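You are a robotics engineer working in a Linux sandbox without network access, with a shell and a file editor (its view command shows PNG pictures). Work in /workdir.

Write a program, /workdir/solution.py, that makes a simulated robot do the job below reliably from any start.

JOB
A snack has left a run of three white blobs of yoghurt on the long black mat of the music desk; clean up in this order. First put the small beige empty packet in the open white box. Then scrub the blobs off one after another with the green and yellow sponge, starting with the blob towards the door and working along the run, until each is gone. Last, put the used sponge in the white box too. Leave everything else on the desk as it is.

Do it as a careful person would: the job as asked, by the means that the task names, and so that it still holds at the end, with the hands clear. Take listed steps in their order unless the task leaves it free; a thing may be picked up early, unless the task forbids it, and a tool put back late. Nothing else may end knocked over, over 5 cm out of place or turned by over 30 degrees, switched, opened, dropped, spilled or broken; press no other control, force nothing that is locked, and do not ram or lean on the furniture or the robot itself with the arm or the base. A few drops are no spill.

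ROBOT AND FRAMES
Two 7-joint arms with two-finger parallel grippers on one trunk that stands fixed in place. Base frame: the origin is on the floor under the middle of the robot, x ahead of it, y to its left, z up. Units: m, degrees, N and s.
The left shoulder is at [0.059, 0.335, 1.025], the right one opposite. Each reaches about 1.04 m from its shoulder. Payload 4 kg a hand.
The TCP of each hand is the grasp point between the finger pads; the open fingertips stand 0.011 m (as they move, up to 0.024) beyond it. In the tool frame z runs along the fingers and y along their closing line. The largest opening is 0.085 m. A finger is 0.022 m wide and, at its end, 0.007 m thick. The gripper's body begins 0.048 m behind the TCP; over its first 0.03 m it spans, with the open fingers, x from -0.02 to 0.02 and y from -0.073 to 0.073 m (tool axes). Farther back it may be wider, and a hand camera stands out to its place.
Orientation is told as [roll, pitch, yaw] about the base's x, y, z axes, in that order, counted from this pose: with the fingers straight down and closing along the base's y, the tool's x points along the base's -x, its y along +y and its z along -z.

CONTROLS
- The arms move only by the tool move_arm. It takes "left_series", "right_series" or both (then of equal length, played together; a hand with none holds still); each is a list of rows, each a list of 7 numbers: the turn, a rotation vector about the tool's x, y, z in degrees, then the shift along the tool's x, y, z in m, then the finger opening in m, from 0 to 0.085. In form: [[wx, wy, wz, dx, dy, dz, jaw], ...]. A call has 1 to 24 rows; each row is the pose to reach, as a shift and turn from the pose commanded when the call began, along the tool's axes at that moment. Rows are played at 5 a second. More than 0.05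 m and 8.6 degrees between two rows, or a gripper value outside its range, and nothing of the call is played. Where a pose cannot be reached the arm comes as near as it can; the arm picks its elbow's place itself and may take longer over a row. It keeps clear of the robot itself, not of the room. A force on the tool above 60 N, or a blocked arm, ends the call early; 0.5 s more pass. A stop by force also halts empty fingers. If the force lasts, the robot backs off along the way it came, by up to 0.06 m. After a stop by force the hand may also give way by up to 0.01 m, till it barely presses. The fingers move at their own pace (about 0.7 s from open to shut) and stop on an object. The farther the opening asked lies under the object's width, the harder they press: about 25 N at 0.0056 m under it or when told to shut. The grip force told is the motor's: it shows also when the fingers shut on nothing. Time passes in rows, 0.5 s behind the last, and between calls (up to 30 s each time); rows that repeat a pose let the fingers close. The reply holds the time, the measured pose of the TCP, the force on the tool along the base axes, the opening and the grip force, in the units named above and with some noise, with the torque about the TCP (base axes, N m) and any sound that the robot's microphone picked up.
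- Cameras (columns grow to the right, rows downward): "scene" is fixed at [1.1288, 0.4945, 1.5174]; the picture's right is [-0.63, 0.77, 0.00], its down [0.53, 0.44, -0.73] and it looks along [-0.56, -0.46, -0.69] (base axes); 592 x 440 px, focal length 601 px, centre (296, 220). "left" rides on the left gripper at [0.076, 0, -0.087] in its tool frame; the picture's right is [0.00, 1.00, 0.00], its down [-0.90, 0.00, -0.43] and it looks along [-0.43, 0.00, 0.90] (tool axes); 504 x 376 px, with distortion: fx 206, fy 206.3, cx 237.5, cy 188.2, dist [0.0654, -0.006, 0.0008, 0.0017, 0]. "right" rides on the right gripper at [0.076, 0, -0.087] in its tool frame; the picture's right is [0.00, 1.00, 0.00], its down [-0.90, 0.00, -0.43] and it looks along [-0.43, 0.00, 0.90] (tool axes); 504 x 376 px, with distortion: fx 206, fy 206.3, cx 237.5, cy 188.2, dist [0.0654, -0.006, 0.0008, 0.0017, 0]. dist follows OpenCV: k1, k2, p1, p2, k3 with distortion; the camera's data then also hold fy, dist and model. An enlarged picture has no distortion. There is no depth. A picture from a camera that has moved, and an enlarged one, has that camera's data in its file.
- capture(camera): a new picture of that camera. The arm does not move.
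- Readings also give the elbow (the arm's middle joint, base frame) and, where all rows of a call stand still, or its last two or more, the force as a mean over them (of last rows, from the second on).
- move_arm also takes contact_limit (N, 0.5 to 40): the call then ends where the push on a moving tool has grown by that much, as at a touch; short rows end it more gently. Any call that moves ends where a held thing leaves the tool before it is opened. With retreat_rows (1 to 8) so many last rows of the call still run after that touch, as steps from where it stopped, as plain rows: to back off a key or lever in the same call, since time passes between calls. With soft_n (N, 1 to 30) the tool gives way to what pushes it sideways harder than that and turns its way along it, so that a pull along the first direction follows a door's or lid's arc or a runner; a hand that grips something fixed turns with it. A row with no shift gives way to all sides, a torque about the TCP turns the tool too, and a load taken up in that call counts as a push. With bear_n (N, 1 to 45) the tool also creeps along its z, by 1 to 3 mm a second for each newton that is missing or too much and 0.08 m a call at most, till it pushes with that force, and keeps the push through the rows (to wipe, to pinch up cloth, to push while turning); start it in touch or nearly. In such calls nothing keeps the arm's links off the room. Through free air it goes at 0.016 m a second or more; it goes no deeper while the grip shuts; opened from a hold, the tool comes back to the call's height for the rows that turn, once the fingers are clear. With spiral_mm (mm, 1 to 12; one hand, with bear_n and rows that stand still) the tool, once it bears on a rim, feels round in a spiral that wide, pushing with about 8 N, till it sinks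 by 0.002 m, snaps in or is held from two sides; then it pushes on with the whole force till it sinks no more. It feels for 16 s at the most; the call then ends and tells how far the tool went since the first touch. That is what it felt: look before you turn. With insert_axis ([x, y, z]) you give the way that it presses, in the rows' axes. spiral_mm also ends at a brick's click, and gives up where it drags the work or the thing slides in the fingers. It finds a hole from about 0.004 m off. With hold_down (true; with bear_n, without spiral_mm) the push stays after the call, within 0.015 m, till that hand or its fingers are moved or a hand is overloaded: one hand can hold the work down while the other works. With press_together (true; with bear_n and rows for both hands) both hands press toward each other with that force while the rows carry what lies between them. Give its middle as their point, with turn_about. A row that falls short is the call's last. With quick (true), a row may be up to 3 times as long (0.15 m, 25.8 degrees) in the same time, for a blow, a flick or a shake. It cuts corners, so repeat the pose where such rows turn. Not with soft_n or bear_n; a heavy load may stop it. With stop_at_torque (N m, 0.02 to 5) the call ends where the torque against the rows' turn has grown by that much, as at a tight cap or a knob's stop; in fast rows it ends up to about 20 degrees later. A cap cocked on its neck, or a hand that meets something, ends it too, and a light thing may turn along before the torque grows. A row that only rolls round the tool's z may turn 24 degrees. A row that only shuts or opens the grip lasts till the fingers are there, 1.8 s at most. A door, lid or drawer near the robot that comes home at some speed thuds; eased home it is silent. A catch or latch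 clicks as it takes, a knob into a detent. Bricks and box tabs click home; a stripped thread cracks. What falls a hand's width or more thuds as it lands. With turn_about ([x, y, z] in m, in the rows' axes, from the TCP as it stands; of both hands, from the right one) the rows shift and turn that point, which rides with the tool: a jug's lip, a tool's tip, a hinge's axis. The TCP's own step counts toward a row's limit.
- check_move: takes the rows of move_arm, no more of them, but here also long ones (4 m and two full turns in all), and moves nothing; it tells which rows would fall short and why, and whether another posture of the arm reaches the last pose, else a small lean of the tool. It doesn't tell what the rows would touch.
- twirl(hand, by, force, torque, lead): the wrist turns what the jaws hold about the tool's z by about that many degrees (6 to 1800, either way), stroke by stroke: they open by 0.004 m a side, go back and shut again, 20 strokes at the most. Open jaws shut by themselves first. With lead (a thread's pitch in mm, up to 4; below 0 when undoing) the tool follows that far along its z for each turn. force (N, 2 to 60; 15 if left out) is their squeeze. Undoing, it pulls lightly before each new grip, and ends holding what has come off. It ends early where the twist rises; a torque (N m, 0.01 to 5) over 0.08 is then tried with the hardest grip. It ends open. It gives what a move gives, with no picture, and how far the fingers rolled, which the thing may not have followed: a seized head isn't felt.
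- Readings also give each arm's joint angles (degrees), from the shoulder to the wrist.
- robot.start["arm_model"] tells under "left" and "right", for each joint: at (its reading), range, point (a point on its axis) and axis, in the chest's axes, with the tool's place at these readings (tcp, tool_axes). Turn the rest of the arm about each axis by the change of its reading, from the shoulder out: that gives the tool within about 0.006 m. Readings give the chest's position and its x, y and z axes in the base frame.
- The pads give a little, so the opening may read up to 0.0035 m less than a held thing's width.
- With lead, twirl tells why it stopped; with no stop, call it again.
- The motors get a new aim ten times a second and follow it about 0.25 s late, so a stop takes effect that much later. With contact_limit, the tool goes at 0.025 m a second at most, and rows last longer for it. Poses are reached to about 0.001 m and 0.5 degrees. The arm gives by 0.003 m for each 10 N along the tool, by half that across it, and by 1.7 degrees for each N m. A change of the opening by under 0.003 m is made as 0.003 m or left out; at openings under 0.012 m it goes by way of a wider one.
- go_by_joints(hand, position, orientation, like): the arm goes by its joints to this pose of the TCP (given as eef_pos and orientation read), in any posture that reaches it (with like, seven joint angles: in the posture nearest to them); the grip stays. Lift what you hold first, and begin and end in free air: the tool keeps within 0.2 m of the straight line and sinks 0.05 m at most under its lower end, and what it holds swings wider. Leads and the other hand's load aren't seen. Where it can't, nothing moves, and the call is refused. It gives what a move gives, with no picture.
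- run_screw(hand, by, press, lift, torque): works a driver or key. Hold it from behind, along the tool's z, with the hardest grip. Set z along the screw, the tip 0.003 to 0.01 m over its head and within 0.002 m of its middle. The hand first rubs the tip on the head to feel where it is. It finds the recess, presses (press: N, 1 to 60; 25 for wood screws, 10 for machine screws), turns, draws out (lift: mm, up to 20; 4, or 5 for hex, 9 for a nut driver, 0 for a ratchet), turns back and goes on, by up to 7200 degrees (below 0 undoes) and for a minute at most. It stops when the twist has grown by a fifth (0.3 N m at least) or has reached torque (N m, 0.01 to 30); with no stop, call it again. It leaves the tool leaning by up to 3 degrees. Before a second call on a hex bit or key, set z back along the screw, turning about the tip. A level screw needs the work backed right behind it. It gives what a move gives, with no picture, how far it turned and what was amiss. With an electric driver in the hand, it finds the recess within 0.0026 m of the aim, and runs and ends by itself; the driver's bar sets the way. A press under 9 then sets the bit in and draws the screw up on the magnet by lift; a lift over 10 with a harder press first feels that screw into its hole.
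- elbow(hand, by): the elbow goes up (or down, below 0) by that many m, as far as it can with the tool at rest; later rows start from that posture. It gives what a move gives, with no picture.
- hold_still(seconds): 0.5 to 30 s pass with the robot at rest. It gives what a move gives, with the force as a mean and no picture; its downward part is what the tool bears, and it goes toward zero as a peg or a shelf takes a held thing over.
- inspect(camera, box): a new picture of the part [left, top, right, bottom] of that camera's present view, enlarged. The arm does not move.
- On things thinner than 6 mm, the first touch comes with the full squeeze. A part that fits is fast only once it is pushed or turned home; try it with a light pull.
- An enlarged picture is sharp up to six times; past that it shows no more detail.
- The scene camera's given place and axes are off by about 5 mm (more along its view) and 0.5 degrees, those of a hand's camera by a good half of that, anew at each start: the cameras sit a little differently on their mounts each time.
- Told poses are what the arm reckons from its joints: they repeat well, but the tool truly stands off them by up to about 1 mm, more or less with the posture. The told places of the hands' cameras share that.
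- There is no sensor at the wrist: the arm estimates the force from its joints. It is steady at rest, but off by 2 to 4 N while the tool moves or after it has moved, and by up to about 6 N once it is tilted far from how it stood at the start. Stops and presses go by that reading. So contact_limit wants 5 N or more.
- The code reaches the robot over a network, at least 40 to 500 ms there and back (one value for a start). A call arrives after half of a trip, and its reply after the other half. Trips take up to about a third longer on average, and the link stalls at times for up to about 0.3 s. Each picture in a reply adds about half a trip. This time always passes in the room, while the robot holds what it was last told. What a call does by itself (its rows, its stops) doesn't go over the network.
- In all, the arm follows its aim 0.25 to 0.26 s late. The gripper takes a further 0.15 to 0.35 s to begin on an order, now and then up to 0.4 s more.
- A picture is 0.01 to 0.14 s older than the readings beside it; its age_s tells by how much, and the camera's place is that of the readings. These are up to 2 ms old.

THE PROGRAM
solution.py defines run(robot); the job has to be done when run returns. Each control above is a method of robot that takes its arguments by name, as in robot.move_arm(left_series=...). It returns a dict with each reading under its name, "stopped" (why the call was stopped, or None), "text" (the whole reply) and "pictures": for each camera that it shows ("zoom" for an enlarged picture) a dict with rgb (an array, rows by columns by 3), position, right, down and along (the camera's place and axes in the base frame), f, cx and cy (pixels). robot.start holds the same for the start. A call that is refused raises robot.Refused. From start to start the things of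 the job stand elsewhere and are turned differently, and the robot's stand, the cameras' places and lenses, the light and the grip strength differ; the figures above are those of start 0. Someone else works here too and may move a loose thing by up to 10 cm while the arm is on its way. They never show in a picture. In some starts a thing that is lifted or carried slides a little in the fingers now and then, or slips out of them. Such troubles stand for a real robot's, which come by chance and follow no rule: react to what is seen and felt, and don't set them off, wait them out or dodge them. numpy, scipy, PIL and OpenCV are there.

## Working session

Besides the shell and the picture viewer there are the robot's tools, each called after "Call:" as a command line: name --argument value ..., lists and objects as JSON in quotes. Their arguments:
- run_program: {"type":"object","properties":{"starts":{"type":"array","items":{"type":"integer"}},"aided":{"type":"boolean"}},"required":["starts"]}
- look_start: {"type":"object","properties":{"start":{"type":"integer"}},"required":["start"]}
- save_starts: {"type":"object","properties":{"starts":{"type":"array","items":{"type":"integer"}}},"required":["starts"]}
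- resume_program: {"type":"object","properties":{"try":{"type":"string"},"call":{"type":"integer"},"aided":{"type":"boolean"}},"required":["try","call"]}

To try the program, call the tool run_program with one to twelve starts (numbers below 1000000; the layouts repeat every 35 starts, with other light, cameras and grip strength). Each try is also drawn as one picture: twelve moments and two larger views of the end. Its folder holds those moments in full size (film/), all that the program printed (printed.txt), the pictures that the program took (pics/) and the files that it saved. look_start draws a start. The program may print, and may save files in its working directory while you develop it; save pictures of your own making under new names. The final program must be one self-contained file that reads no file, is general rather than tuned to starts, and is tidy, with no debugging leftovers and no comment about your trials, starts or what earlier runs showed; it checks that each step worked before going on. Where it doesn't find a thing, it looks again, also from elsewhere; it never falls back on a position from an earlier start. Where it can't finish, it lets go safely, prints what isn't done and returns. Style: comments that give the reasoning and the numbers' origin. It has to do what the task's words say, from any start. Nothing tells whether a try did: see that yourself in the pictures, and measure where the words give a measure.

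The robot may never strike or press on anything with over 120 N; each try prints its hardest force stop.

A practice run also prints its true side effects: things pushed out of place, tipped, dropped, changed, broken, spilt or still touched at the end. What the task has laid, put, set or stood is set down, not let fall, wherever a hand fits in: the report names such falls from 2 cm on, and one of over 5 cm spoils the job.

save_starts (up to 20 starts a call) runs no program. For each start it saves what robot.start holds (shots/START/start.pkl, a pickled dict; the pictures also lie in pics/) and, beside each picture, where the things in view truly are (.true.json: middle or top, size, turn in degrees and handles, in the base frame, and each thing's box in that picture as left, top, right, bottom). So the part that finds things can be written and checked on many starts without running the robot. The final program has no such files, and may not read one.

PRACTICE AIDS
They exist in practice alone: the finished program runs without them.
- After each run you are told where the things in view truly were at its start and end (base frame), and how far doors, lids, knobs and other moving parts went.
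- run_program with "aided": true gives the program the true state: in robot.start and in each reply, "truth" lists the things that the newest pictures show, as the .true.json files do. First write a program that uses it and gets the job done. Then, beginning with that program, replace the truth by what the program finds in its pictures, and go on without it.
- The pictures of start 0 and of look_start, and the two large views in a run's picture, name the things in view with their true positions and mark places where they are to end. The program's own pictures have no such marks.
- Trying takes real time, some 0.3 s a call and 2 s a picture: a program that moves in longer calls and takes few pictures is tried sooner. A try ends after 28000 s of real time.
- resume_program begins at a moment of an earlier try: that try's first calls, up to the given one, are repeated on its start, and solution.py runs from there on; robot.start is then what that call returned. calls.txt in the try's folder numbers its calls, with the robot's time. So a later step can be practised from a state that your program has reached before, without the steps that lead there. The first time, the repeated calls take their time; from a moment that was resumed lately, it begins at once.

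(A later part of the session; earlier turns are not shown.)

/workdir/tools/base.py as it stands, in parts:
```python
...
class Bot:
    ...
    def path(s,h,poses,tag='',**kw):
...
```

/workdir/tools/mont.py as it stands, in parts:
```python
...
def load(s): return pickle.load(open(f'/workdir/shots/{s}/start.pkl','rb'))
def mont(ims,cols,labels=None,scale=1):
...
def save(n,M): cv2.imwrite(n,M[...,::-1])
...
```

```bash
cd /workdir && sed -n 420,1200p src/main.py
```

```text
                     (values[12:18] - np.ravel(desk.blobs)) / 0.05, (values[18] - USUAL_Z) / 0.05]

    values = least_squares(errors, np.r_[np.zeros(12), np.ravel(desk.blobs), desk.z], args=(None,), loss='soft_l1').x
    # The height comes out within about 5 mm. If that bears out the standard height, the latter is the more exact.
    desk.z = USUAL_Z if abs(values[18] - USUAL_Z) < 0.008 else values[18]
    values = least_squares(errors, values, args=(desk.z,), loss='soft_l1').x
    for arm, mount in zip(arms, values[:12].reshape(2, 6)):
        arm.mount = mount


# -------------------------------------------------------------------------------------------- the desk, and planning

def gap(beside, above):
    """The least distance of points from a solid, given how far each lies beside it and above it."""
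    return (np.hypot(np.maximum(beside, 0), np.maximum(above, 0)) + np.minimum(np.maximum(beside, above), 0)).min()


class Desk:
    """What is known of the desk, and the poses that follow from it."""

    def __init__(self):
        self.z = USUAL_Z
        self.bounds = None    # the open part of the mat: its least and its greatest (x, y)
        self.keyboard = None  # the keyboard's front: x as a polynomial of y
        self.blobs = []       # the middles of those that are left
        self.things = {}      # by kind: the things that lie where they were last seen
        self.seen_from = {}   # by kind: the distance from which that was

    def view(self, picture):
        return View(picture, self.bounds, self.z)

    def survey(self, pictures):
        """Finds the mat, as the dark area before the keyboard's red front, and the blobs; tells if all were found."""
        views = [View(picture, np.array([[0.4, -0.8], [1.05, 0.8]]), self.z) for picture in pictures]
        red, bare, white = (np.any([getattr(view, name) for view in views], axis=0)
                            for name in ('red', 'bare', 'white'))
        fronts = patches(opened(red), 3000)
        if not fronts:
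            return False
        columns = np.flatnonzero(fronts[0].any(0))
        near = fronts[0].argmax(0)[columns]
        # Where something hides the front, it seems farther off: a second fit leaves those columns out.
        shown = near < np.polyval(np.polyfit(columns, near, 1), columns) + 2
        back = np.polyval(np.polyfit(columns[shown], near[shown], 1), np.arange(red.shape[1]))
        rows = np.arange(red.shape[0])[:, None]
        mats = patches(bare & (rows < back) & grown(fronts[0], 5).any(0), 20000)
        if not mats:
            return False
        front = np.median(mats[0].argmax(0)[mats[0].any(0)])
        # The box may cut the mat in two in a picture, so for its ends white counts as well.
        mat = patches((bare | white) & (rows > front + 10) & (rows < back - 10), 1)[0] & bare
        ends = np.flatnonzero(mat.sum(0) > 20)[[0, -1]]
        origin = views[0].origin
        self.keyboard = np.polyfit(origin[1] + ends * View.CELL, origin[0] + back[ends] * View.CELL, 1)
        self.bounds = origin + np.array([[front + 3, ends[0] + 3], [back[ends].mean(), ends[1] - 3]]) * View.CELL
        groups = []
        for xy in (xy for picture in pictures for xy in self.view(picture).blobs()):
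            group = next((group for group in groups if np.linalg.norm(group[0] - xy) < 1.5 * BLOB_RADIUS), None)
            groups.append([xy]) if group is None else group.append(xy)
        self.blobs = [np.mean(group, axis=0) for group in groups]
        return len(self.blobs) == 3

    def update(self, picture, held=None):
        """Takes in what a picture shows of the things, and forgets those that have left their places."""
        view = self.view(picture)
        for kind in (kind for kind in (BOX, PACKET, SPONGE) if kind is not held):
            old, new = self.things.get(kind), view.find(kind)
            if new is not None:
                distance = np.linalg.norm(view.eye - [*new.xy, self.z])
                if old is not None and new.off(old) < 0.005 and distance > self.seen_from[kind] + 0.03:
                    continue
            elif old is None or view.rules_out(old):
                new, distance = None if kind is BOX else view.guess(kind), np.inf
            else:
                continue
            if kind is BOX and old is not None and (new is None or new.off(old) > 0.008):
                self.things = {other: block for other, block in self.things.items() if old.beside(block.xy) > 0}
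            self.things.pop(kind, None)
            if new is not None:
                if kind is not BOX and BOX in self.things and self.things[BOX].beside(new.xy) < 0:
                    new = replace(new, foot=max(new.foot, self.z + BOX_WALL))
                self.things[kind], self.seen_from[kind] = new, distance

    def in_box(self, kind):
        return self.things[BOX].beside(self.things[kind].vertices()).max() < 0.004

    def blob_block(self, xy):
        return Block(xy, 0, (2 * BLOB_RADIUS, 2 * BLOB_RADIUS, 0.004), self.z, BLOB_RADIUS)

    def residue(self, picture, blob, spared):
        """The places (one for each square mm) where yoghurt is left round a blob, the blobs to be spared aside."""
        bounds = np.clip([blob - 3 * BLOB_RADIUS, blob + 3 * BLOB_RADIUS], *self.bounds)
        view = View(picture, bounds, self.z)
        if view.seen[view.shadow(self.blob_block(blob))].mean() < 0.95:
            raise Setback('the scrubbed place is not in view')
        left = view.white
        for block in [*self.things.values(), *map(self.blob_block, spared)]:
            left = left & ~grown(view.shadow(block), 10)
        return view.places(np.any([np.zeros_like(left), *patches(left, 2)], axis=0))

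    def clearance(self, points, but=(), blobs=True):
        """How near the points come to anything on the desk, except the kinds named."""
        y, z = points[:, 1], points[:, 2]
        # Over the keyboard hang a microphone and a screen, so it counts as a wall. Past the mat's ends stand
        # things that are up to 0.1 high at their near edges.
        gaps = [(np.polyval(self.keyboard, y) - points[:, 0]).min(),
                gap(np.minimum(y - self.bounds[0, 1], self.bounds[1, 1] - y) + 0.015, z - self.z - 0.1)]
        blocks = [block for kind, block in self.things.items() if kind not in but]
        for block in blocks + [self.blob_block(xy) for xy in self.blobs if blobs]:
            beside = block.beside(points)
            if block is self.things.get(BOX) and beside[z.argmin()] < 0:
                beside = -beside - BOX_WALL
            gaps.append(gap(beside, z - block.top))
        return min(gaps)

    def hand_clearance(self, pose, **exceptions):
        return self.clearance(placed(hand_points(round(pose[6], 4)), pose), **exceptions)

    def grasps(self, arm, kind, block, lasting=False):
        """The (cost, grip, pose) by which the arm can take the block, the best first.

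        The arms are too short for an upright hand, so it leans: along the pads at no cost, across them only a
        little. Lasting grips, for scrubbing and for the narrow box, take the thing's shorter side.
        """
        length, width, height = block.size
        ways = [((length, width, height), 0), ((width, length, height), 90)]
        ways = [way for way in ways if way[0][1] < OPEN - 0.01 and not (lasting and way[0][1] > way[0][0])]
        pitches = (25, 30, 35) if kind.soft and lasting else (0, 10, 15, 20, 25, 30, 35)
        # A roll lifts one pad off a flat thing: by 4 mm of the packet's 16 at 5 degrees.
        rolls = (0, -4, 4, -8, 8, -11, 11, -14, 14) if kind.soft else (0,) if lasting else (0, -5, 5)
        found = []
        for (size, turn), pitch, roll in product(ways, pitches, rolls):
            grip = Grip(kind, size, pitch, roll)
            for yaw in arm.yaws(block.yaw + turn):
                pose = grip.pose(block.xy, yaw, block.foot)
                if arm.stretch(pose) < REACH:
                    room = self.hand_clearance(with_jaw(pose, grip.wide), but=[kind])
                    cost = (abs(pitch - (30 if kind.soft else 15)) / 10 + abs(roll) / 2.5 + 1.5 * (size[1] > size[0])
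                            + 400 * max(0, 0.010 - room) + 50 * max(0, arm.stretch(pose) - REACH + 0.015))
                    if room > 0.002:
                        found.append((cost, grip, pose))
        return sorted(found, key=lambda grasp: grasp[0])

    def suits(self, worker, grip):
        """Whether the worker can do the rest of the job with this grip."""
        if grip.size[1] > grip.size[0]:
            return False
        return grip.kind is PACKET or all(self.stroke(worker, grip, blob) is not None for blob in self.blobs)

    def lasting_grasp(self, worker, kind, block):
        return next((grasp for grasp in self.grasps(worker, kind, block, True) if self.suits(worker, grasp[1])), None)

    def relay(self, carrier, grip, worker):
        """A pose that lays the carrier's load on a free place where the worker can take it well, or None."""
        (front, right), (back, left) = self.bounds
        options = []
        for xy in map(np.array, product(np.arange(front + 0.045, back - 0.07, 0.012), np.arange(right, left, 0.02))):
            towards = worker.shoulder[:2] - xy
            room = self.clearance(np.array([[*xy, self.z]]), but=[grip.kind])
            if room > 0.03 and not (BOX in self.things and self.things[BOX].beside(xy) < 0):
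                # With its length towards the worker's shoulder, all the hand's lean adds to the reach.
                along = np.degrees(np.arctan2(towards[1], towards[0])) + 90 * (grip.size[1] > grip.size[0])
                cost = 20 * max(0, np.linalg.norm(towards) - 0.74) - 40 * min(room, 0.07)
                options += [(cost + abs(turn) / 40, xy, yaw)
                            for turn in (0, -20, 20, -40, 40) for yaw in carrier.yaws(along + turn)]
        for _, xy, yaw in sorted(options, key=lambda option: option[0]):
            pose, block = grip.pose(xy, yaw, self.z), grip.block(xy, yaw, self.z)
            if carrier.stretch(pose) > REACH or np.linalg.norm(worker.shoulder[:2] - xy) > REACH + 0.6 * WRIST:
                continue
            # Dark clutter such as a cable does not show on the mat, so the strip along the keyboard is left alone.
            outline = block.outline()
            if (front + 0.015 < outline[:, 0].min() and outline[:, 0].max() < back - 0.045
                    and self.clearance(outline, but=[grip.kind]) > 0.012
                    and self.hand_clearance(with_jaw(pose, grip.wide), but=[grip.kind]) > 0.008
                    and self.lasting_grasp(worker, grip.kind, block)):
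                return pose
        return None

    def stowing(self, arm, grip):
        """The pose that sets the load down in the box and the one in which the fingers have let go, or None.

        The packet goes to one end, so that the sponge can lie flat beside it; failing that, the sponge lies on it.
        Near a wall the knuckles must stay above the rim. For that the load may be tilted, to touch down with one
        end, as long as its middle has no more than 12 mm to settle.
        """
        box, packet = self.things[BOX], self.things.get(PACKET)
        floor = self.z + BOX_WALL
        # The finger at the wall stays where it is while the squeezed sponge is let go, so the hand moves inwards.
        give = (grip.loose - grip.shut) / 2 if grip.kind.soft else 0
        places = []
        for turn, shift in product((90, 0), np.arange(-0.036, 0.037, 0.003)):
            for yaw in arm.yaws(box.yaw + turn):
                across = heading(yaw + 90)
                xy, inwards = box.xy + shift * across, -np.sign(shift) * min(give, abs(shift)) * across
                if grip.kind is PACKET or packet is None:
                    places.append((-300 * (abs(shift) + box.size[turn == 0] / 2), xy, yaw, floor, inwards, []))
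                    continue
                room = self.clearance(grip.block(xy, yaw, floor).outline())
                if room > 0.001:
                    places.append((-300 * min(room, 0.008), xy, yaw, floor, inwards, []))
                places.append((10 + 300 * np.linalg.norm(xy - packet.xy), xy, yaw, packet.top, 0 * across, [PACKET]))
        leans = []
        for tilt, lean in product((0, -5, -10, -15, -20, 10, 15), (0, -5, 5, -10, 10)):
            corners = grip.corners() @ axes_of((0, grip.pitch + tilt, grip.roll + lean))[2]
            settling = np.ptp(corners) / 2 - grip.size[2] / 2
            if settling <= 0.012 and -5 <= grip.pitch + tilt <= 40:
                leans.append((100 * settling + abs(lean) / 10, tilt, lean))
        for place, (_, tilt, lean) in sorted(product(places, leans), key=lambda pair: pair[0][0] + pair[1][0]):
            _, xy, yaw, foot, inwards, under = place
            down = grip.pose(xy, yaw, foot, tilt, lean)
            free = with_jaw(shifted(down, inwards), grip.loose)
            if (max(arm.stretch(down), arm.stretch(free)) < REACH and self.hand_clearance(free, but=[PACKET]) > 0.004
                    and self.hand_clearance(down, but=under) > 0.004
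                    and self.clearance(grip.block(xy, yaw, foot).outline(), but=[PACKET]) > 0.005):
                return down, free
        return None

    def stroke(self, arm, grip, spot, spared=()):
        """The ring of poses that takes the sponge once round over the spot, just touching the mat, or None."""
        shifts = (0, -0.007, 0.007, -0.014, 0.014)
        options = []
        for yaw, dx, dy, radius in product(arm.side * np.arange(110, 211, 10), shifts, shifts, (0.014, 0.008)):
            xy = np.array([max(spot[0], self.bounds[0, 0] + 0.035) + dx, spot[1] + dy])
            # Lengthwise across the run, the sponge keeps off the next blob and the hand leans towards the robot.
            near = min((grip.block(xy, yaw, self.z).beside(blob) for blob in spared), default=1.0)
            cost = (150 * np.hypot(dx, dy) + abs(abs(yaw) - 165) / 40 + 250 * (0.014 - radius)
                    + 200 * max(0, BLOB_RADIUS + radius + 0.003 - near))
            options.append((cost, xy, yaw, radius))
        options.sort(key=lambda option: option[0])
        # If the box stands too near to keep clear of it, it may be nudged by a few mm.
        for margin, (_, xy, yaw, radius) in product((0.005, -0.006), options):
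            pose, outline = grip.pose(xy, yaw, self.z), grip.block(xy, yaw, self.z).outline()
            ring = [shifted(pose, radius * heading(angle)) for angle in range(0, 360, 60)]
            if (arm.stretch(pose) + radius < REACH
                    and self.clearance(outline, but=[SPONGE], blobs=False) > radius + margin
                    and all(self.hand_clearance(step, but=[SPONGE], blobs=False) > margin for step in ring)):
                return ring
        return None


# ---------------------------------------------------------------------------------------------------------- the arms
< truncated lines 242-330 >
...l[2]

    def close(self, grip):
        self.play([with_jaw(self.aim, grip.shut)] * 2)
        # The pads give by up to 3.5 mm. Any other width means that the thing is askew, or that it is something else.
        if self.squeeze < 1.5 or abs(self.pose[6] - grip.shut) > 0.007:
            self.release(with_jaw(self.aim, grip.wide))
            raise Setback(f'the {self.name} hand got no proper hold on the {grip.kind.name}')
        self.grip = grip

    def release(self, pose):
        self.grip = None
        self.play([with_jaw(self.aim, pose[6])] * 2 if np.allclose(self.aim[:6], pose[:6]) else
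                  [*np.linspace(self.aim, pose, 5)[1:], pose, pose])

    def swing(self, pose):
        """Goes by the joints into a posture with the elbow up and the last joint near the middle of its range."""
        reply = self.robot.go_by_joints(hand=self.name, position=pose[:3].tolist(),
                                        orientation=[0.0, float(pose[4]), float((pose[3] + 180) % 360 - 180)],
                                        like=[5 + 15 * self.side, 35, 0, 85, 0, 25, 0])
        self.aim = with_jaw(pose, self.aim[6])
        self.note(reply)
        self.aim = with_jaw(self.pose, self.aim[6])


# ----------------------------------------------------------------------------------------------------------- the job

class Job:
    """The steps. Each starts from what is held and seen, so that it can be begun again after a setback."""

    def __init__(self, robot):
        self.robot, self.desk = robot, Desk()
        self.arms = self.worker, self.helper = Arm(robot, 'left'), Arm(robot, 'right')
        self.stains = []  # the blobs, by their numbers, of which more than a few drops stayed

    def persist(self, step, *arguments):
        for _ in range(8):
            try:
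                return step(*arguments)
            except Setback as setback:
                print(f'Trying again: {setback}.')
        raise Stuck('too many setbacks')

    # Looking

    def picture(self, arm, data=None):
        data = data or self.robot.capture(camera=arm.name)['pictures'][arm.name]
        return Picture(arm, data, np.vstack([each.blocks(each.pose, 0.007) for each in self.arms]))

    def look(self, arm):
        self.desk.update(self.picture(arm), held=next((each.grip.kind for each in self.arms if each.grip), None))

    def travel(self, arm, goal):
        arm.travel(goal, self.desk.z + CRUISE)

    def park(self, arm):
        """Out of the other arm's way and clear of the desk."""
        place = np.array([0.52, 0.42 * arm.side, self.desk.z + 0.25, 180 * arm.side, 35, 0, OPEN])
        if not arm.is_at(place, 0.01):
            self.travel(arm, place)

    def make_way(self, arm):
        self.park(next(each for each in self.arms if each is not arm))

    def look_down(self, arm, xy):
        """At a pitch of 25 the camera looks straight down; 0.27 over the mat it sees 0.25 to either side."""
        self.make_way(arm)
        x = max(xy[0] - 0.04, self.desk.bounds[0, 0] + 0.04)
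        self.travel(arm, np.array([x, xy[1], self.desk.z + 0.16, 180 * arm.side, 28, 0,
                                   arm.grip.shut if arm.grip else OPEN]))
        self.look(arm)

    def locate(self, kind):
        """Where the thing lies. If that is not known, it is looked for along the mat, nearest to the hands first."""
        (front, right), (back, left) = self.desk.bounds
        active = min(self.arms, key=lambda arm: arm.pose[2])
        places = sorted(np.linspace(right + 0.1, left - 0.1, 7), key=lambda y: abs(y - active.pose[1]))
        for x, y in product((front + 0.09, back - 0.06), places):
            if kind in self.desk.things:
                break
            arm = next((arm for arm in self.arms if arm.grip), None) or max(self.arms, key=lambda arm: arm.side * y)
            # A loaded hand looks only from places that it can reach over the mat.
            if not arm.grip or np.linalg.norm(arm.shoulder[:2] - (x, y)) < REACH + 0.1:
                self.look_down(arm, (x, y))
        if kind not in self.desk.things:
            raise Stuck(f'the {kind.name} is nowhere to be seen on the mat')
        return self.desk.things[kind]

    def find_door(self):
        """Tilts a hand up from its upright start so that its camera looks across the desk, then to either side."""
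        for yaw, arm in product((0, -40, 40), self.arms[::-1]):
            self.travel(arm, np.array([0.5, 0.3 * arm.side, 1.15, yaw, -45, 0, OPEN]))
            door = self.picture(arm).door()
            if door is not None:
                return door
        raise Stuck('the door is nowhere to be seen')

    def survey(self):
        """Maps the desk, calibrates the cameras, puts the blobs in order and gives the hands their roles."""
        door, desk, pictures = self.find_door(), self.desk, []
        for arm in self.arms[::-1]:
            arm.swing(np.array([0.58, 0.22 * arm.side, 1.02, 180 * arm.side, 35, 0, OPEN]))
        for x, y in ((0.58, 0.22), (0.64, 0.15), (0.52, 0.30)):
            for arm in self.arms:
                self.travel(arm, np.array([x, y * arm.side, 1.02, 180 * arm.side, 35, 0, OPEN]))
                pictures.append(self.picture(arm))
            if desk.survey(pictures):
                break
        else:
            raise Stuck('no mat with three blobs is to be seen')
        calibrate(pictures, desk)
        desk.survey(pictures)
        # Close pictures with the hand turned tell a camera's shift on its mount from a shift of the blobs.
        close = []
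        for arm, yaws in zip(self.arms[::-1], ((110,), (190, 100))):
            self.make_way(arm)
            for yaw in arm.side * np.array(yaws):
                xy = np.mean(desk.blobs, axis=0) + 0.055 * heading(yaw)
                self.travel(arm, np.array([*xy, desk.z + 0.12, yaw, 30, 0, OPEN]))
                close.append(self.picture(arm))
        calibrate(pictures + close, desk)
        if not desk.survey(pictures):
            raise Stuck('the pictures disagree on the blobs')
        for picture in pictures + close:
            desk.update(picture)
        run = max((a - b for a, b in combinations(desk.blobs, 2)), key=np.linalg.norm)
        desk.blobs.sort(key=lambda blob: -np.sign(run @ door) * (blob @ run))
        if self.locate(BOX).xy[1] < np.mean(desk.blobs, axis=0)[1]:
            self.helper, self.worker = self.arms

    # Moving things

    def pick(self, arm, grip, pose):
        """Takes the thing, with one look from above it and one more before the fingers close."""
        kind, planned = grip.kind, self.desk.things[grip.kind]
        self.make_way(arm)
        self.travel(arm, with_jaw(pose, grip.wide))
        self.look(arm)
        block = self.desk.things.get(kind)
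        if block is None or block.off(planned) > 0.008:
            raise Setback(f'the {kind.name} is not where it was')
        pose = grip.pose(block.xy, pose[3] + (block.yaw - planned.yaw + 90) % 180 - 90, block.foot)
        if self.desk.hand_clearance(with_jaw(pose, grip.wide), but=[kind]) < 0:
            raise Setback(f'something is in the way of the {kind.name}')
        self.travel(arm, with_jaw(pose, grip.wide))
        if arm.lower(pose) > 0.004:
            raise Setback(f'the fingers met something above the {kind.name}')
        self.look(arm)
        if kind not in self.desk.things or np.linalg.norm(self.desk.things[kind].xy - block.xy) > 0.008:
            raise Setback(f'the {kind.name} moved while the hand came down')
        del self.desk.things[kind]
        arm.close(grip)
        self.travel(arm, arm.aim)

    def put(self, arm, plan):
        """Sets the load down as plan() says, which is asked again after a look from above the place."""
        for _ in range(4):
            down, _ = plan()
            self.travel(arm, down)
            self.look(arm)
            again, free = plan()
            if np.linalg.norm((again - down)[:2]) < 0.015 and arm.is_at(np.r_[arm.pose[:2], arm.pose[2], again[3:]], 1):
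                break
        else:
            raise Setback('the place to set it down keeps changing')
        self.travel(arm, again)
        # A load that has slid down in the fingers touches early; one that lands on the box's rim, 0.04 early.
        if arm.lower(shifted(again, z=-0.001)) > 0.022:
            raise Setback(f'the {arm.grip.kind.name} met something on its way down')
        arm.release(with_jaw(arm.aim + free - again, free[6]))
        self.travel(arm, arm.aim)

    def lay_down(self, arm):
        """Lays the arm's load on a free place of the mat, ready for the worker."""
        def plan():
            pose = self.desk.relay(arm, arm.grip, self.worker)
            if pose is None:
                raise Stuck(f'there is no free place for the {arm.grip.kind.name}')
            return pose, with_jaw(pose, arm.grip.wide)

        self.put(arm, plan)
        self.look(arm)

    def choose_grasp(self, kind):
        """The worker's grasp if it has a lasting one; else the best by which either hand can pass the thing on."""
        block = self.locate(kind)
        direct = self.desk.lasting_grasp(self.worker, kind, block)
        if direct:
            return self.worker, *direct[1:]
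        options = [(cost, arm, grip, pose) for arm in self.arms for cost, grip, pose in
                   self.desk.grasps(arm, kind, block)]
        for _, arm, grip, pose in sorted(options, key=lambda option: option[0]):
            if self.desk.relay(arm, grip, self.worker) is not None:
                return arm, grip, pose
        raise Stuck(f'neither hand can take the {kind.name} where it lies')

    def fetch(self, kind):
        """Gets the thing into the worker's hand, in a grip that suits the rest of the job."""
        for _ in range(3):
            if not any(arm.grip for arm in self.arms):
                self.pick(*self.choose_grasp(kind))
            if self.worker.grip and self.desk.suits(self.worker, self.worker.grip):
                return
            self.lay_down(next(arm for arm in self.arms if arm.grip))
        raise Setback(f'the {kind.name} does not come to lie well')

    def stowed(self, kind):
        self.locate(kind)
        self.locate(BOX)
        return kind in self.desk.things and self.desk.in_box(kind)

    def stow(self, kind):
        """Puts the thing in the box, and looks whether it lies there."""
        def plan():
            if kind is SPONGE:
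                self.locate(PACKET)
            self.locate(BOX)
            poses = self.desk.stowing(self.worker, self.worker.grip)
            if poses is None:
                raise Stuck(f'the hand cannot get into the box with the {kind.name}')
            return poses

        if any(arm.grip for arm in self.arms) or not self.stowed(kind):
            self.fetch(kind)
            self.make_way(self.worker)
            self.put(self.worker, plan)
            self.look_down(self.worker, self.locate(BOX).xy)
            if not self.stowed(kind):
                raise Setback(f'the {kind.name} does not lie in the box')

    # Scrubbing

    def watch(self, blob):
        """Sets the helper beside the run, low enough to see under the lifted sponge; returns a way to look."""
        helper, yaw = self.helper, 110 * self.helper.side
        self.travel(helper, np.array([*blob + 0.25 * heading(yaw), self.desk.z + 0.09, yaw, 55, 0, OPEN]))
        picture = self.picture(helper)
        area = Block(blob, 0, (6 * BLOB_RADIUS, 6 * BLOB_RADIUS, 0), self.desk.z)
        pixels = np.clip(picture.pixels(area.vertices()), 0, picture.rgb.shape[1::-1])
        box = [int(value) for value in (*np.maximum(pixels.min(0) - 6, 0), *pixels.max(0))]
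        return lambda: self.picture(helper, self.robot.inspect(camera=helper.name, box=box)['pictures']['zoom'])

    def rub(self, spot, depth):
        """Rubs the sponge round over the spot, pressed down by that depth, and lifts it."""
        worker = self.worker
        ring = self.desk.stroke(worker, worker.grip, spot, self.desk.blobs[1:])
        if ring is None:
            raise Setback('the sponge cannot get at the yoghurt')
        middle = np.mean(ring, axis=0)
        self.travel(worker, middle)
        # The foam is the spring that sets the force: 3 mm give 5 to 10 N. It is coming down as it starts to circle.
        way = line(worker.aim, shifted(middle, z=0.010), 0.02) + [shifted(pose, z=-depth) for pose in ring * 4]
        stopped = worker.play(way[:24])
        self.travel(worker, middle)
        if stopped:
            raise Setback(f'the scrubbing was stopped ({stopped})')

    def scrub(self, number):
        """Scrubs the first blob that is left, then what remains of it, till the helper sees no more."""
        blob, spared = self.desk.blobs[0], self.desk.blobs[1:]
        self.fetch(SPONGE)
        self.look(self.worker)
        close_up = self.watch(blob)
        spot, depth, before = blob, 0.003, np.inf
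        for _ in range(6):
            self.rub(spot, depth)
            left = self.desk.residue(close_up(), blob, spared)
            if not len(left):
                break
            if len(left) > 0.7 * before:
                depth = min(depth + 0.0015, 0.006)
            # Next comes the middle of as much as the sponge covers at once.
            together = np.linalg.norm(left[::3, None] - left, axis=2) < 0.025
            spot, before = left[together[together.sum(1).argmax()]].mean(0), len(left)
        else:
            # A drop is some 5 square mm, a blob 1300.
            if len(left) > 30:
                self.stains.append(number)
        self.desk.blobs.pop(0)

    def leave(self):
        """Sets down what is still held, where it can, and takes both hands away."""
        for arm in sorted(self.arms, key=lambda arm: arm.grip is None):
            if arm.grip:
                try:
                    self.lay_down(arm)
                except (Setback, Stuck):
                    if arm.grip:
                        arm.lower(shifted(arm.aim, z=self.desk.z - arm.blocks(arm.aim)[..., 2].min()))
                        arm.release(with_jaw(arm.aim, arm.grip.loose))
            if abs(arm.aim[3]) > 60:
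                self.park(arm)


def run(robot):
    job = Job(robot)
    steps = [('look over the desk', job.survey),
             ('put the packet in the box', job.stow, PACKET),
             *((f'scrub off blob {number}', job.scrub, number) for number in (1, 2, 3)),
             ('put the sponge in the box', job.stow, SPONGE)]
    try:
        while steps:
            job.persist(*steps[0][1:])
            steps.pop(0)
    except (Stuck, robot.Refused) as reason:
        print(f'Giving up: {reason}.')
    undone = [f'scrub off the rest of blob {number}' for number in job.stains] + [step[0] for step in steps]
    try:
        job.persist(job.leave)
    except (Stuck, robot.Refused):
        undone.append('take the hands away')
    print(f'Not done: {"; ".join(undone)}.' if undone else 'The desk is clean.')
```

```bash
cd /workdir && cat tools/offline.py; cat /tmp/t5.py; cat tools/mont.py; ls runs; ls runs/009_start5 runs/009_start5/pics
```

```text
import sys,pickle,time,types
sys.path.insert(0,'/workdir/tools'); sys.path.insert(0,'/workdir/src')
from main import *
import mont
S=[0,2,5,9,11,14,15,16,18,23,25,30]
class FakeRobot:
    def __init__(s): s.start=mont.load(0)
def tool_of(data):
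    cam=np.array([data['right'],data['down'],data['along']])
    C=np.array([[0,1,0],[-.9,0,-.43],[-.43,0,.9]]); C/=np.linalg.norm(C,axis=1,keepdims=True)
    R=cam.T@C; return R,data['position']-R@[.076,0,-.087]
def pic(arm,data,jaw=.085):
    R,p=tool_of(data); return Picture(arm,data,hand_parts(jaw)@R.T+p)
def show(v):
    im=np.zeros(v.seen.shape+(3,),np.uint8); im[v.seen]=90; im[v.bare]=20
    im[v.white]=255; im[v.beige]=(230,170,120); im[v.spongy]=(0,200,0); im[v.red]=(255,0,0); im[~v.seen]=(0,0,120)
    return im
NAME={PACKET:'empty packet',SPONGE:'sponge',BOX:'storage box'}
if __name__=='__main__':
  r=FakeRobot(); rows=[]
  for s in S:
    o=pickle.load(open(f'/workdir/runs/009_start{s}/out.pkl','rb')); T=o['truth']
    d=np.array(T['desk mat']['centre'][:2])-[.744,-.006]
    L,Rr=Arm(r,'left'),Arm(r,'right')
    P={k:pic(L if k[0]=='l' else Rr,o[k]) for k in o if k!='truth'}
    door=P['door'].door(); desk=Desk(); t=time.time()
    sv=[P['lsurvey'],P['rsurvey']]; ok=desk.survey(sv); calibrate(sv,desk); z1=desk.z; desk.survey(sv)
    calibrate(sv+[P['rnear'],P['lnear'],P['lside']],desk); ok2=desk.survey(sv)
    print(s,ok,ok2,'door %.0f'%np.degrees(np.arctan2(door[1],door[0])),'z',round(z1,4),desk.z,'bounds',(desk.bounds-d).round(3).ravel(),'kb',(np.polyval(desk.keyboard,d[1]+np.array([-.3,0,.3]))-d[0]).round(3),'blobs',((np.array(sorted(desk.blobs,key=lambda b:b[1]))-d-[[.67,-.16],[.67,-.07],[.67,.02]])*1000).round(1).ravel(),'t %.1f'%(time.time()-t))
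    for k,p in P.items():
        if k=='door': continue
        v=desk.view(p)
        for kind in NAME:
            t=time.time(); b=v.find(kind); t=time.time()-t
            tr=T[NAME[kind]]; tb=Block(np.array(tr['centre'][:2]),tr.get('yaw',90),kind.size,.753,kind.corner)
            sh=v.shadow(tb); vis=(sh&v.seen).sum()/max(1,sh.sum())
            rows.append((s,k,kind.name,b and b.off(tb),b and (b.size,b.foot)==(kind.size,.753),vis,v.rules_out(tb),t))
  for name in('packet','sponge','box'):
    for k in P:
        R=[x for x in rows if x[1:3]==(k,name)]
        if not R: continue
        e=[x[3] for x in R if x[3] is not None]
        print(name,k,'found',len(e),'maxerr %.1f'%(1000*max(e+[0])),'wrongshape',[x[0] for x in R if x[4] is False],'missed',[(x[0],round(x[5],2)) for x in R if x[3] is None and x[5]>.6],'falseout',[x[0] for x in R if x[6]],'t %.2f'%max(x[7] for x in R))
import sys; sys.path.insert(0,'/workdir/tools')
from offline import *
r=FakeRobot(); ims=[];lab=[]
for s,k,kind in eval(sys.argv[1]):
    o=pickle.load(open(f'/workdir/runs/009_start{s}/out.pkl','rb')); T=o['truth']
    L,Rr=Arm(r,'left'),Arm(r,'right')
    P={k:pic(L if k[0]=='l' else Rr,o[k]) for k in o if k!='truth'}
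    desk=Desk(); sv=[P['lsurvey'],P['rsurvey']]; desk.survey(sv); calibrate(sv+[P['rnear'],P['lnear'],P['lside']],desk); desk.survey(sv)
    tr=T[NAME[kind]]; tb=Block(np.array(tr['centre'][:2]),tr.get('yaw',90),kind.size,.753,kind.corner)
    h=.13 if kind is BOX else .065
    B=np.array([tb.xy-h,tb.xy+h]); v=desk.view(P[k]); eye,axes=P[k].camera
    plane=np.column_stack([(0,h/130,0),(h/130,0,0),np.r_[B[0],.753]-eye])
    rgb=cv2.warpPerspective(P[k].rgb,P[k].lens@axes@plane,(260,260),flags=cv2.INTER_LINEAR|cv2.WARP_INVERSE_MAP)
    o0=(B[0]-v.origin)*1000; M=np.array([[h/.13,0,o0[1]],[0,h/.13,o0[0]]])
    im=cv2.warpAffine(show(v),M,(260,260),flags=cv2.INTER_NEAREST|cv2.WARP_INVERSE_MAP)
    hull=cv2.convexHull(((cast(eye,tb.vertices(),.753)-B[0])/h*130)[:,::-1].round().astype(np.int32))
    for x in (rgb,im): cv2.polylines(x,[hull],True,(255,0,255),1); ims.append(x[::-1,::-1]); lab.append(f'{s} {k}')
mont.save('view/a.png',mont.mont(ims,6,lab))
import pickle,sys,numpy as np,cv2
def load(s): return pickle.load(open(f'/workdir/shots/{s}/start.pkl','rb'))
def mont(ims,cols,labels=None,scale=1):
    h=max(i.shape[0] for i in ims); w=max(i.shape[1] for i in ims)
    rows=(len(ims)+cols-1)//cols
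    M=np.zeros((rows*h,cols*w,3),np.uint8)
    for k,i in enumerate(ims):
        i=np.ascontiguousarray(i.copy())
        if labels: cv2.putText(i,str(labels[k]),(5,22),0,0.7,(255,0,0),2)
        M[k//cols*h:k//cols*h+i.shape[0],k%cols*w:k%cols*w+i.shape[1]]=i
    if scale!=1: M=cv2.resize(M,None,fx=scale,fy=scale,interpolation=cv2.INTER_AREA if scale<1 else cv2.INTER_CUBIC)
    return M
def save(n,M): cv2.imwrite(n,M[...,::-1])
if __name__=='__main__':
    cam=sys.argv[1]; ss=list(range(int(sys.argv[2]),int(sys.argv[3])))
    save(f'/workdir/view/m_{cam}_{ss[0]}.png',mont([load(s)['pictures'][cam]['rgb'] for s in ss],3,ss))
002_start1
004_start0
005_start0
006_start0
007_start0
008_start1
008_start2
008_start4
009_start0
009_start11
009_start14
009_start15
009_start16
009_start18
009_start2
009_start23
009_start25
009_start30
009_start5
009_start9
runs/009_start5:
calls.txt
film
film.png
out.pkl
pics
printed.txt
solution.py

runs/009_start5/pics:
000_left.json
000_left.png
000_right.json
000_right.png
000_scene.json
000_scene.png
002_right.json
002_right.png
007_right.json
007_right.png
009_right.json
009_right.png
014_left.json
014_left.png
016_left.json
016_left.png
019_left.json
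019_left.png
021_left.json
021_left.png
024_left.json
024_left.png
```

```bash
cd /workdir && sed -n 655,755p src/main.py
```

```text
                    and all(self.hand_clearance(step, but=[SPONGE], blobs=False) > margin for step in ring)):
                return ring
        return None


# ---------------------------------------------------------------------------------------------------------- the arms

class Arm:
    """An arm with its hand and camera."""

    def __init__(self, robot, name):
        self.robot, self.name = robot, name
        self.side = 1 if name == 'left' else -1
        self.shoulder = np.array(robot.start['chest position']) + (0.059, 0.335 * self.side, 0)
        self.mount = np.zeros(6)  # the camera's mounting error
        self.grip = None          # how it holds its load, if it has one
        self.aim = np.zeros(7)    # the commanded pose, from which rows count
        self.note(robot.start)
        self.aim = with_jaw(self.pose, OPEN)

    def note(self, reply):
        roll, pitch, yaw = reply[f'{self.name}_orientation']
        yaw += 360 * round((self.aim[3] - yaw) / 360)
        self.pose = np.array([*reply[f'{self.name}_eef_pos'], yaw, pitch, roll, reply[f'{self.name}_width']])
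        self.squeeze = reply[f'{self.name}_grip_force']

    def yaws(self, yaw):
        """The yaws within the wrist's range that lay the pads along this heading."""
        return [each for each in yaw % 180 + np.arange(-360, 360, 180) if 70 <= self.side * each <= 270]

    def wrist(self, pose):
        return placed(np.array([0, 0, -WRIST]), pose) - self.shoulder

    def stretch(self, pose):
        return np.linalg.norm(self.wrist(pose))

    def blocks(self, pose, margin=0.0):
        """The hand's parts and its load at that pose."""
        load = [self.grip.corners(margin)] if self.grip else []
        return placed(np.array([*hand_parts(pose[6]), *load]), pose)

    def holds(self):
        """Fingers that were not told to shut fully press only while something is between them."""
        return self.grip is not None and self.squeeze > 1.5

    def play(self, poses, **options):
        """Moves through the poses; tells why it was stopped, if it was. A load that is lost is a setback."""
        for start in range(0, len(poses), 24):
            part, axes = poses[start:start + 24], axes_of(self.aim[3:6])
            rows = [np.r_[Rotation.from_matrix(axes.T @ axes_of(pose[3:6])).as_rotvec(degrees=True),
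                          (pose - self.aim)[:3] @ axes, pose[6]].tolist() for pose in part]
            reply = self.robot.move_arm(**{f'{self.name}_series': rows}, **options)
            self.aim = part[-1]
            self.note(reply)
            if reply['stopped']:
                self.aim = with_jaw(self.pose, self.aim[6])
            if self.grip and not self.holds():
                lost, self.grip = self.grip.kind, None
                raise Setback(f'the {lost.name} slipped out of the {self.name} hand')
            if reply['stopped']:
                return reply['stopped']
        return None

    def travel(self, goal, over):
        """Goes to the goal, or to the place above it, with hand and load no lower than the height given."""
        def lifted(pose):
            pose = shifted(pose, z=max(0, over - self.blocks(pose)[..., 2].min()))
            wrist = self.wrist(pose)
            allowed = np.sqrt((REACH + 0.003) ** 2 - wrist[2] ** 2)
            return shifted(pose, wrist[:2] * min(0, allowed / np.linalg.norm(wrist[:2]) - 1))

        end = lifted(goal)
        for _ in range(3):
            # Straight up first; the repeated pose keeps the lagging arm from cutting the corner.
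            start = lifted(self.aim)
            way = [*line(self.aim, start, 0.02), start] if start[2] > self.aim[2] + 0.005 else []
            stopped = self.play(way + [lifted(pose) for pose in line(start, end)])
            if not stopped and not self.is_at(end, 0.003):
                self.note(self.robot.hold_still(seconds=0.7))
            if not stopped and self.is_at(end, 0.003):
                return
            # After a stop or a row that fell short, the commanded pose is known only by the reading.
            self.aim = with_jaw(self.pose, self.aim[6])
        if not self.is_at(end, 0.008):
            raise Setback(f'the {self.name} hand did not get where it was sent')

    def is_at(self, pose, tolerance):
        """A degree counts as 2 mm, which is what it moves the ends of the hand."""
        error = np.abs(self.pose - pose)
        return np.linalg.norm(error[:3]) < tolerance and 0.002 * error[3:6].max() < tolerance

    def lower(self, goal):
        """Goes down to the goal till it touches something; tells by how much it stayed above it."""
        self.play(line(self.aim, with_jaw(goal, self.aim[6]), 0.02), contact_limit=TOUCH)
        return self.pose[2] - goal[2]

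    def close(self, grip):
        self.play([with_jaw(self.aim, grip.shut)] * 2)
        # The pads give by up to 3.5 mm. Any other width means that the thing is askew, or that it is something else.
        if self.squeeze < 1.5 or abs(self.pose[6] - grip.shut) > 0.007:
            self.release(with_jaw(self.aim, grip.wide))
```

View /workdir/start0/pics/000_scene.png

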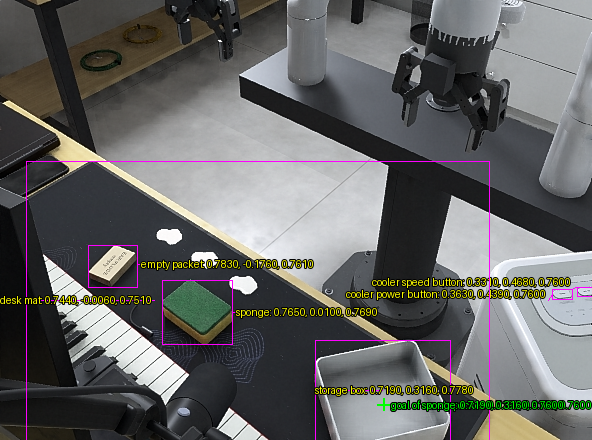

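```bash
cd /workdir && python3 - <<'E'
import sys; sys.path.insert(0,'tools')
import pickle, mont
ims=[];lab=[]
for s in (5,9):
    o=pickle.load(open(f'runs/009_start{s}/out.pkl','rb'))
    for k in o:
        if k!='truth' and k!='door': ims.append(o[k]['rgb']); lab.append(f'{s} {k}')
print(lab); print(o['truth'])
mont.save('view/a.png',mont.mont(ims,4,lab,0.8))
E
```

```text
['5 rsurvey', '5 rnear', '5 lsurvey', '5 lnear', '5 lside', '5 lbox', '5 lmic', '9 rsurvey', '9 rnear', '9 lsurvey', '9 lnear', '9 lside', '9 lbox', '9 lmic']
{'empty packet': {'name': 'empty packet', 'centre': [0.616, -0.213, 0.761], 'size': [0.07, 0.044, 0.016], 'yaw': 3.0, 'tilt': 0, 'foot_top_z': [0.753, 0.769]}, 'storage box': {'name': 'storage box', 'centre': [0.651, 0.354, 0.778], 'size': [0.15, 0.135, 0.05], 'yaw': 29.0, 'tilt': 0, 'foot_top_z': [0.753, 0.803]}, 'sponge': {'name': 'sponge', 'centre': [0.715, 0.06, 0.769], 'corners': [[0.745, 0.015, 0.756], [0.745, 0.105, 0.756], [0.685, 0.105, 0.756], [0.685, 0.015, 0.782]], 'top_z': 0.785}, 'desk mat': {'name': 'desk mat', 'centre': [0.694, 0.044, 0.751], 'size': [0.893, 0.254, 0.003], 'yaw': -90.0, 'tilt': 0, 'foot_top_z': [0.75, 0.753]}, 'phone': {'name': 'phone', 'centre': [0.691, -0.444, 0.755], 'size': [0.076, 0.151, 0.01], 'yaw': -92.0, 'tilt': 0, 'foot_top_z': [0.75, 0.759]}, 'guitar pick': {'name': 'guitar pick', 'centre': [0.788, -0.385, 0.753], 'size': [0.022, 0.027, 0.001], 'yaw': -60.0, 'tilt': 0, 'foot_top_z': [0.753, 0.754]}, 'highest e piano key': {'name': 'highest e piano key', 'centre': [0.864, -0.315, 0.794], 'handles': [[0.826, -0.312, 0.8]], 'moves': 'turns', 'axis': [-0.02, -1.0, 0.0], 'pivot': [1.005, -0.315, 0.795], 'now': -0.0, 'shut_open': [0.0, 3.0]}, 'highest f piano key': {'name': 'highest f piano key', 'centre':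 [0.862, -0.333, 0.794], 'handles': [[0.826, -0.335, 0.8]], 'moves': 'turns', 'axis': [-0.02, -1.0, 0.0], 'pivot': [1.005, -0.338, 0.795], 'now': -0.0, 'shut_open': [0.0, 3.0]}, 'highest d piano key': {'name': 'highest d piano key', 'centre': [0.865, -0.289, 0.794], 'handles': [[0.827, -0.288, 0.8]], 'moves': 'turns', 'axis': [-0.02, -1.0, 0.0], 'pivot': [1.006, -0.291, 0.795], 'now': -0.0, 'shut_open': [0.0, 3.0]}, 'highest c piano key': {'name': 'highest c piano key', 'centre': [0.865, -0.263, 0.794], 'handles': [[0.827, -0.265, 0.8]], 'moves': 'turns', 'axis': [-0.02, -1.0, 0.0], 'pivot': [1.006, -0.268, 0.795], 'now': -0.0, 'shut_open': [0.0, 3.0]}, 'highest g piano key': {'name': 'highest g piano key', 'centre': [0.862, -0.358, 0.794], 'handles': [[0.825, -0.358, 0.8]], 'moves': 'turns', 'axis': [-0.02, -1.0, 0.0], 'pivot': [1.004, -0.361, 0.795], 'now': -0.0, 'shut_open': [0.0, 3.0]}, 'high b piano key': {'name': 'high b piano key', 'centre': [0.864, -0.245, 0.794], 'handles': [[0.827, -0.242, 0.8]], 'moves': 'turns', 'axis': [-0.02, -1.0, 0.0], 'pivot': [1.006, -0.245, 0.795], 'now': -0.0, 'shut_open': [0.0, 3.0]}, 'highest a piano key': {'name': 'highest a piano key', 'centre': [0.861, -0.383, 0.794], 'handles': [[0.825, -0.382, 0.8]], 'moves': 'turns', 'axis': [-0.02, -1.0, 0.0], 'pivot': [1.004, -0.385, 0.795], 'now': -0.0, 'shut_open': [0.0, 3.0]}, 'high a piano key': {'name': 'high a piano key', 'centre': [0.864, -0.22, 0.794], 'handles': [[0.828, -0.218, 0.8]], 'moves': 'turns', 'axis': [-0.02, -1.0, 0.0], 'pivot': [1.007, -0.222, 0.795], 'now': -0.0, 'shut_open': [0.0, 3.0]}, 'highest b piano key': {'name': 'highest b piano key', 'centre': [0.861, -0.408, 0.794], 'handles': [[0.824, -0.405, 0.8]], 'moves': 'turns', 'axis': [-0.02, -1.0, 0.0], 'pivot': [1.003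, -0.408, 0.795], 'now': -0.0, 'shut_open': [0.0, 3.0]}, 'high g piano key': {'name': 'high g piano key', 'centre': [0.865, -0.195, 0.794], 'handles': [[0.828, -0.195, 0.8]], 'moves': 'turns', 'axis': [-0.02, -1.0, 0.0], 'pivot': [1.007, -0.198, 0.795], 'now': -0.0, 'shut_open': [0.0, 3.0]}, 'high f piano key': {'name': 'high f piano key', 'centre': [0.865, -0.17, 0.794], 'handles': [[0.829, -0.172, 0.8]], 'moves': 'turns', 'axis': [-0.02, -1.0, 0.0], 'pivot': [1.008, -0.175, 0.795], 'now': -0.0, 'shut_open': [0.0, 3.0]}, 'high e piano key': {'name': 'high e piano key', 'centre': [0.867, -0.151, 0.794], 'handles': [[0.829, -0.148, 0.8]], 'moves': 'turns', 'axis': [-0.02, -1.0, 0.0], 'pivot': [1.008, -0.152, 0.795], 'now': -0.0, 'shut_open': [0.0, 3.0]}, 'short adapter cable': {'name': 'short adapter cable', 'centre': [0.776, -0.002, 0.757], 'size': [0.068, 0.032, 0.01], 'yaw': -90.0, 'tilt': 0, 'foot_top_z': [0.752, 0.762]}, 'high d piano key': {'name': 'high d piano key', 'centre': [0.867, -0.126, 0.794], 'handles': [[0.829, -0.125, 0.8]], 'moves': 'turns', 'axis': [-0.02, -1.0, 0.0], 'pivot': [1.008, -0.128, 0.795], 'now': -0.0, 'shut_open': [0.0, 3.0]}, 'high c piano key': {'name': 'high c piano key', 'centre': [0.867, -0.1, 0.794], 'handles': [[0.83, -0.102, 0.8]], 'moves': 'turns', 'axis': [-0.02, -1.0, 0.0], 'pivot': [1.009, -0.105, 0.795], 'now': -0.0, 'shut_open': [0.0, 3.0]}, 'medium b piano key': {'name': 'medium b piano key', 'centre': [0.867, -0.081, 0.793], 'handles': [[0.83, -0.078, 0.8]], 'moves': 'turns', 'axis': [-0.02, -1.0, 0.0], 'pivot': [1.009, -0.082, 0.795], 'now': -0.0, 'shut_open': [0.0, 3.0]}, 'medium a piano key': {'name': 'medium a piano key', 'centre': [0.867, -0.056, 0.793], 'handles': [[0.831, -0.055, 0.8]], 'moves': 'turns', 'axis': [-0.02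, -1.0, 0.0], 'pivot': [1.01, -0.058, 0.795], 'now': -0.0, 'shut_open': [0.0, 3.0]}, 'medium g piano key': {'name': 'medium g piano key', 'centre': [0.867, -0.032, 0.793], 'handles': [[0.831, -0.032, 0.8]], 'moves': 'turns', 'axis': [-0.02, -1.0, 0.0], 'pivot': [1.01, -0.035, 0.795], 'now': -0.0, 'shut_open': [0.0, 3.0]}, 'low a piano key': {'name': 'low a piano key', 'centre': [0.87, 0.107, 0.793], 'handles': [[0.834, 0.108, 0.8]], 'moves': 'turns', 'axis': [-0.02, -1.0, 0.0], 'pivot': [1.013, 0.105, 0.795], 'now': -0.0, 'shut_open': [0.0, 3.0]}, 'low b piano key': {'name': 'low b piano key', 'centre': [0.87, 0.082, 0.793], 'handles': [[0.833, 0.085, 0.8]], 'moves': 'turns', 'axis': [-0.02, -1.0, 0.0], 'pivot': [1.012, 0.082, 0.795], 'now': -0.0, 'shut_open': [0.0, 3.0]}, 'low g piano key': {'name': 'low g piano key', 'centre': [0.87, 0.132, 0.793], 'handles': [[0.834, 0.132, 0.8]], 'moves': 'turns', 'axis': [-0.02, -1.0, 0.0], 'pivot': [1.013, 0.128, 0.795], 'now': -0.0, 'shut_open': [0.0, 3.0]}, 'medium c piano key': {'name': 'medium c piano key', 'centre': [0.87, 0.063, 0.793], 'handles': [[0.833, 0.062, 0.8]], 'moves': 'turns', 'axis': [-0.02, -1.0, 0.0], 'pivot': [1.012, 0.058, 0.795], 'now': -0.0, 'shut_open': [0.0, 3.0]}, 'microphone': {'name': 'microphone', 'centre': [0.894, 0.266, 0.945], 'handles': [[0.872, 0.255, 0.93]], 'moves': 'turns', 'axis': [-0.14, 0.99, 0.0], 'pivot': [0.911, 0.273, 0.955], 'now': 0.0, 'shut_open': [0.0, 60.0]}, 'low f piano key': {'name': 'low f piano key', 'centre': [0.871, 0.157, 0.793], 'handles': [[0.834, 0.155, 0.8]], 'moves': 'turns', 'axis': [-0.02, -1.0, 0.0], 'pivot': [1.013, 0.152, 0.795], 'now': -0.0, 'shut_open': [0.0, 3.0]}, 'medium d piano key': {'name': 'medium d piano key', 'centre': [0.87, 0.038, 0.793], 'handles': [[0.832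, 0.038, 0.8]], 'moves': 'turns', 'axis': [-0.02, -1.0, 0.0], 'pivot': [1.011, 0.035, 0.795], 'now': -0.0, 'shut_open': [0.0, 3.0]}, 'low e piano key': {'name': 'low e piano key', 'centre': [0.872, 0.175, 0.793], 'handles': [[0.835, 0.178, 0.8]], 'moves': 'turns', 'axis': [-0.02, -1.0, 0.0], 'pivot': [1.014, 0.175, 0.795], 'now': -0.0, 'shut_open': [0.0, 3.0]}, 'medium e piano key': {'name': 'medium e piano key', 'centre': [0.869, 0.012, 0.793], 'handles': [[0.832, 0.015, 0.8]], 'moves': 'turns', 'axis': [-0.02, -1.0, 0.0], 'pivot': [1.011, 0.012, 0.795], 'now': -0.0, 'shut_open': [0.0, 3.0]}, 'medium f piano key': {'name': 'medium f piano key', 'centre': [0.868, -0.007, 0.793], 'handles': [[0.831, -0.008, 0.8]], 'moves': 'turns', 'axis': [-0.02, -1.0, 0.0], 'pivot': [1.01, -0.012, 0.795], 'now': -0.0, 'shut_open': [0.0, 3.0]}, 'medium c sharp piano key': {'name': 'medium c sharp piano key', 'centre': [0.903, 0.051, 0.8], 'handles': [[0.879, 0.051, 0.811]], 'moves': 'turns', 'axis': [-0.02, -1.0, 0.0], 'pivot': [1.012, 0.049, 0.795], 'now': -0.0, 'shut_open': [0.0, 3.0]}, 'tablet wake button': {'name': 'tablet wake button', 'centre': [0.764, 0.543, 0.821], 'handles': [[0.763, 0.543, 0.822]], 'moves': 'slides', 'axis': [0.58, 0.42, -0.7], 'now': -0.0, 'shut_open': [0.0, 0.001]}, 'modulation wheel': {'name': 'modulation wheel', 'centre': [0.858, 0.44, 0.791], 'handles': [[0.858, 0.44, 0.818]], 'moves': 'turns', 'axis': [0.02, 1.0, 0.0], 'pivot': [0.858, 0.44, 0.791], 'now': 0.0, 'shut_open': [-35.0, 35.0]}, 'lowest e piano key': {'name': 'lowest e piano key', 'centre': [0.875, 0.339, 0.793], 'handles': [[0.838, 0.342, 0.8]], 'moves': 'turns', 'axis': [-0.02, -1.0, 0.0], 'pivot': [1.017, 0.338, 0.795], 'now': -0.0, 'shut_open': [0.0, 3.0]}, 'lowest f piano key': {'name': 'lowest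 f piano key', 'centre': [0.874, 0.32, 0.793], 'handles': [[0.837, 0.318, 0.8]], 'moves': 'turns', 'axis': [-0.02, -1.0, 0.0], 'pivot': [1.016, 0.315, 0.795], 'now': -0.0, 'shut_open': [0.0, 3.0]}, 'lowest d piano key': {'name': 'lowest d piano key', 'centre': [0.876, 0.364, 0.793], 'handles': [[0.838, 0.365, 0.8]], 'moves': 'turns', 'axis': [-0.02, -1.0, 0.0], 'pivot': [1.017, 0.362, 0.795], 'now': -0.0, 'shut_open': [0.0, 3.0]}, 'lowest c piano key': {'name': 'lowest c piano key', 'centre': [0.876, 0.39, 0.793], 'handles': [[0.838, 0.388, 0.8]], 'moves': 'turns', 'axis': [-0.02, -1.0, 0.0], 'pivot': [1.017, 0.385, 0.795], 'now': -0.0, 'shut_open': [0.0, 3.0]}, 'lowest g piano key': {'name': 'lowest g piano key', 'centre': [0.873, 0.295, 0.793], 'handles': [[0.837, 0.295, 0.8]], 'moves': 'turns', 'axis': [-0.02, -1.0, 0.0], 'pivot': [1.016, 0.292, 0.795], 'now': -0.0, 'shut_open': [0.0, 3.0]}, 'lowest a piano key': {'name': 'lowest a piano key', 'centre': [0.873, 0.27, 0.793], 'handles': [[0.836, 0.272, 0.8]], 'moves': 'turns', 'axis': [-0.02, -1.0, 0.0], 'pivot': [1.015, 0.268, 0.795], 'now': -0.0, 'shut_open': [0.0, 3.0]}, 'pitch wheel': {'name': 'pitch wheel', 'centre': [0.859, 0.48, 0.791], 'handles': [[0.859, 0.48, 0.818]], 'moves': 'turns', 'axis': [0.02, 1.0, 0.0], 'pivot': [0.859, 0.48, 0.791], 'now': 0.0, 'shut_open': [0.0, 35.0]}, 'lowest b piano key': {'name': 'lowest b piano key', 'centre': [0.873, 0.245, 0.793], 'handles': [[0.836, 0.248, 0.8]], 'moves': 'turns', 'axis': [-0.02, -1.0, 0.0], 'pivot': [1.015, 0.245, 0.795], 'now': -0.0, 'shut_open': [0.0, 3.0]}, 'tablet': {'name': 'tablet', 'centre': [0.699, 0.638, 0.818], 'size': [0.254, 0.176, 0.008], 'yaw': -54.0, 'tilt': 46, 'foot_top_z': [0.753, 0.884]}, 'low c piano key': {'name': 'low c piano key', 'centre':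 [0.873, 0.226, 0.793], 'handles': [[0.836, 0.225, 0.8]], 'moves': 'turns', 'axis': [-0.02, -1.0, 0.0], 'pivot': [1.015, 0.222, 0.795], 'now': -0.0, 'shut_open': [0.0, 3.0]}, 'low d piano key': {'name': 'low d piano key', 'centre': [0.873, 0.201, 0.793], 'handles': [[0.835, 0.202, 0.8]], 'moves': 'turns', 'axis': [-0.02, -1.0, 0.0], 'pivot': [1.014, 0.198, 0.795], 'now': -0.0, 'shut_open': [0.0, 3.0]}}
```

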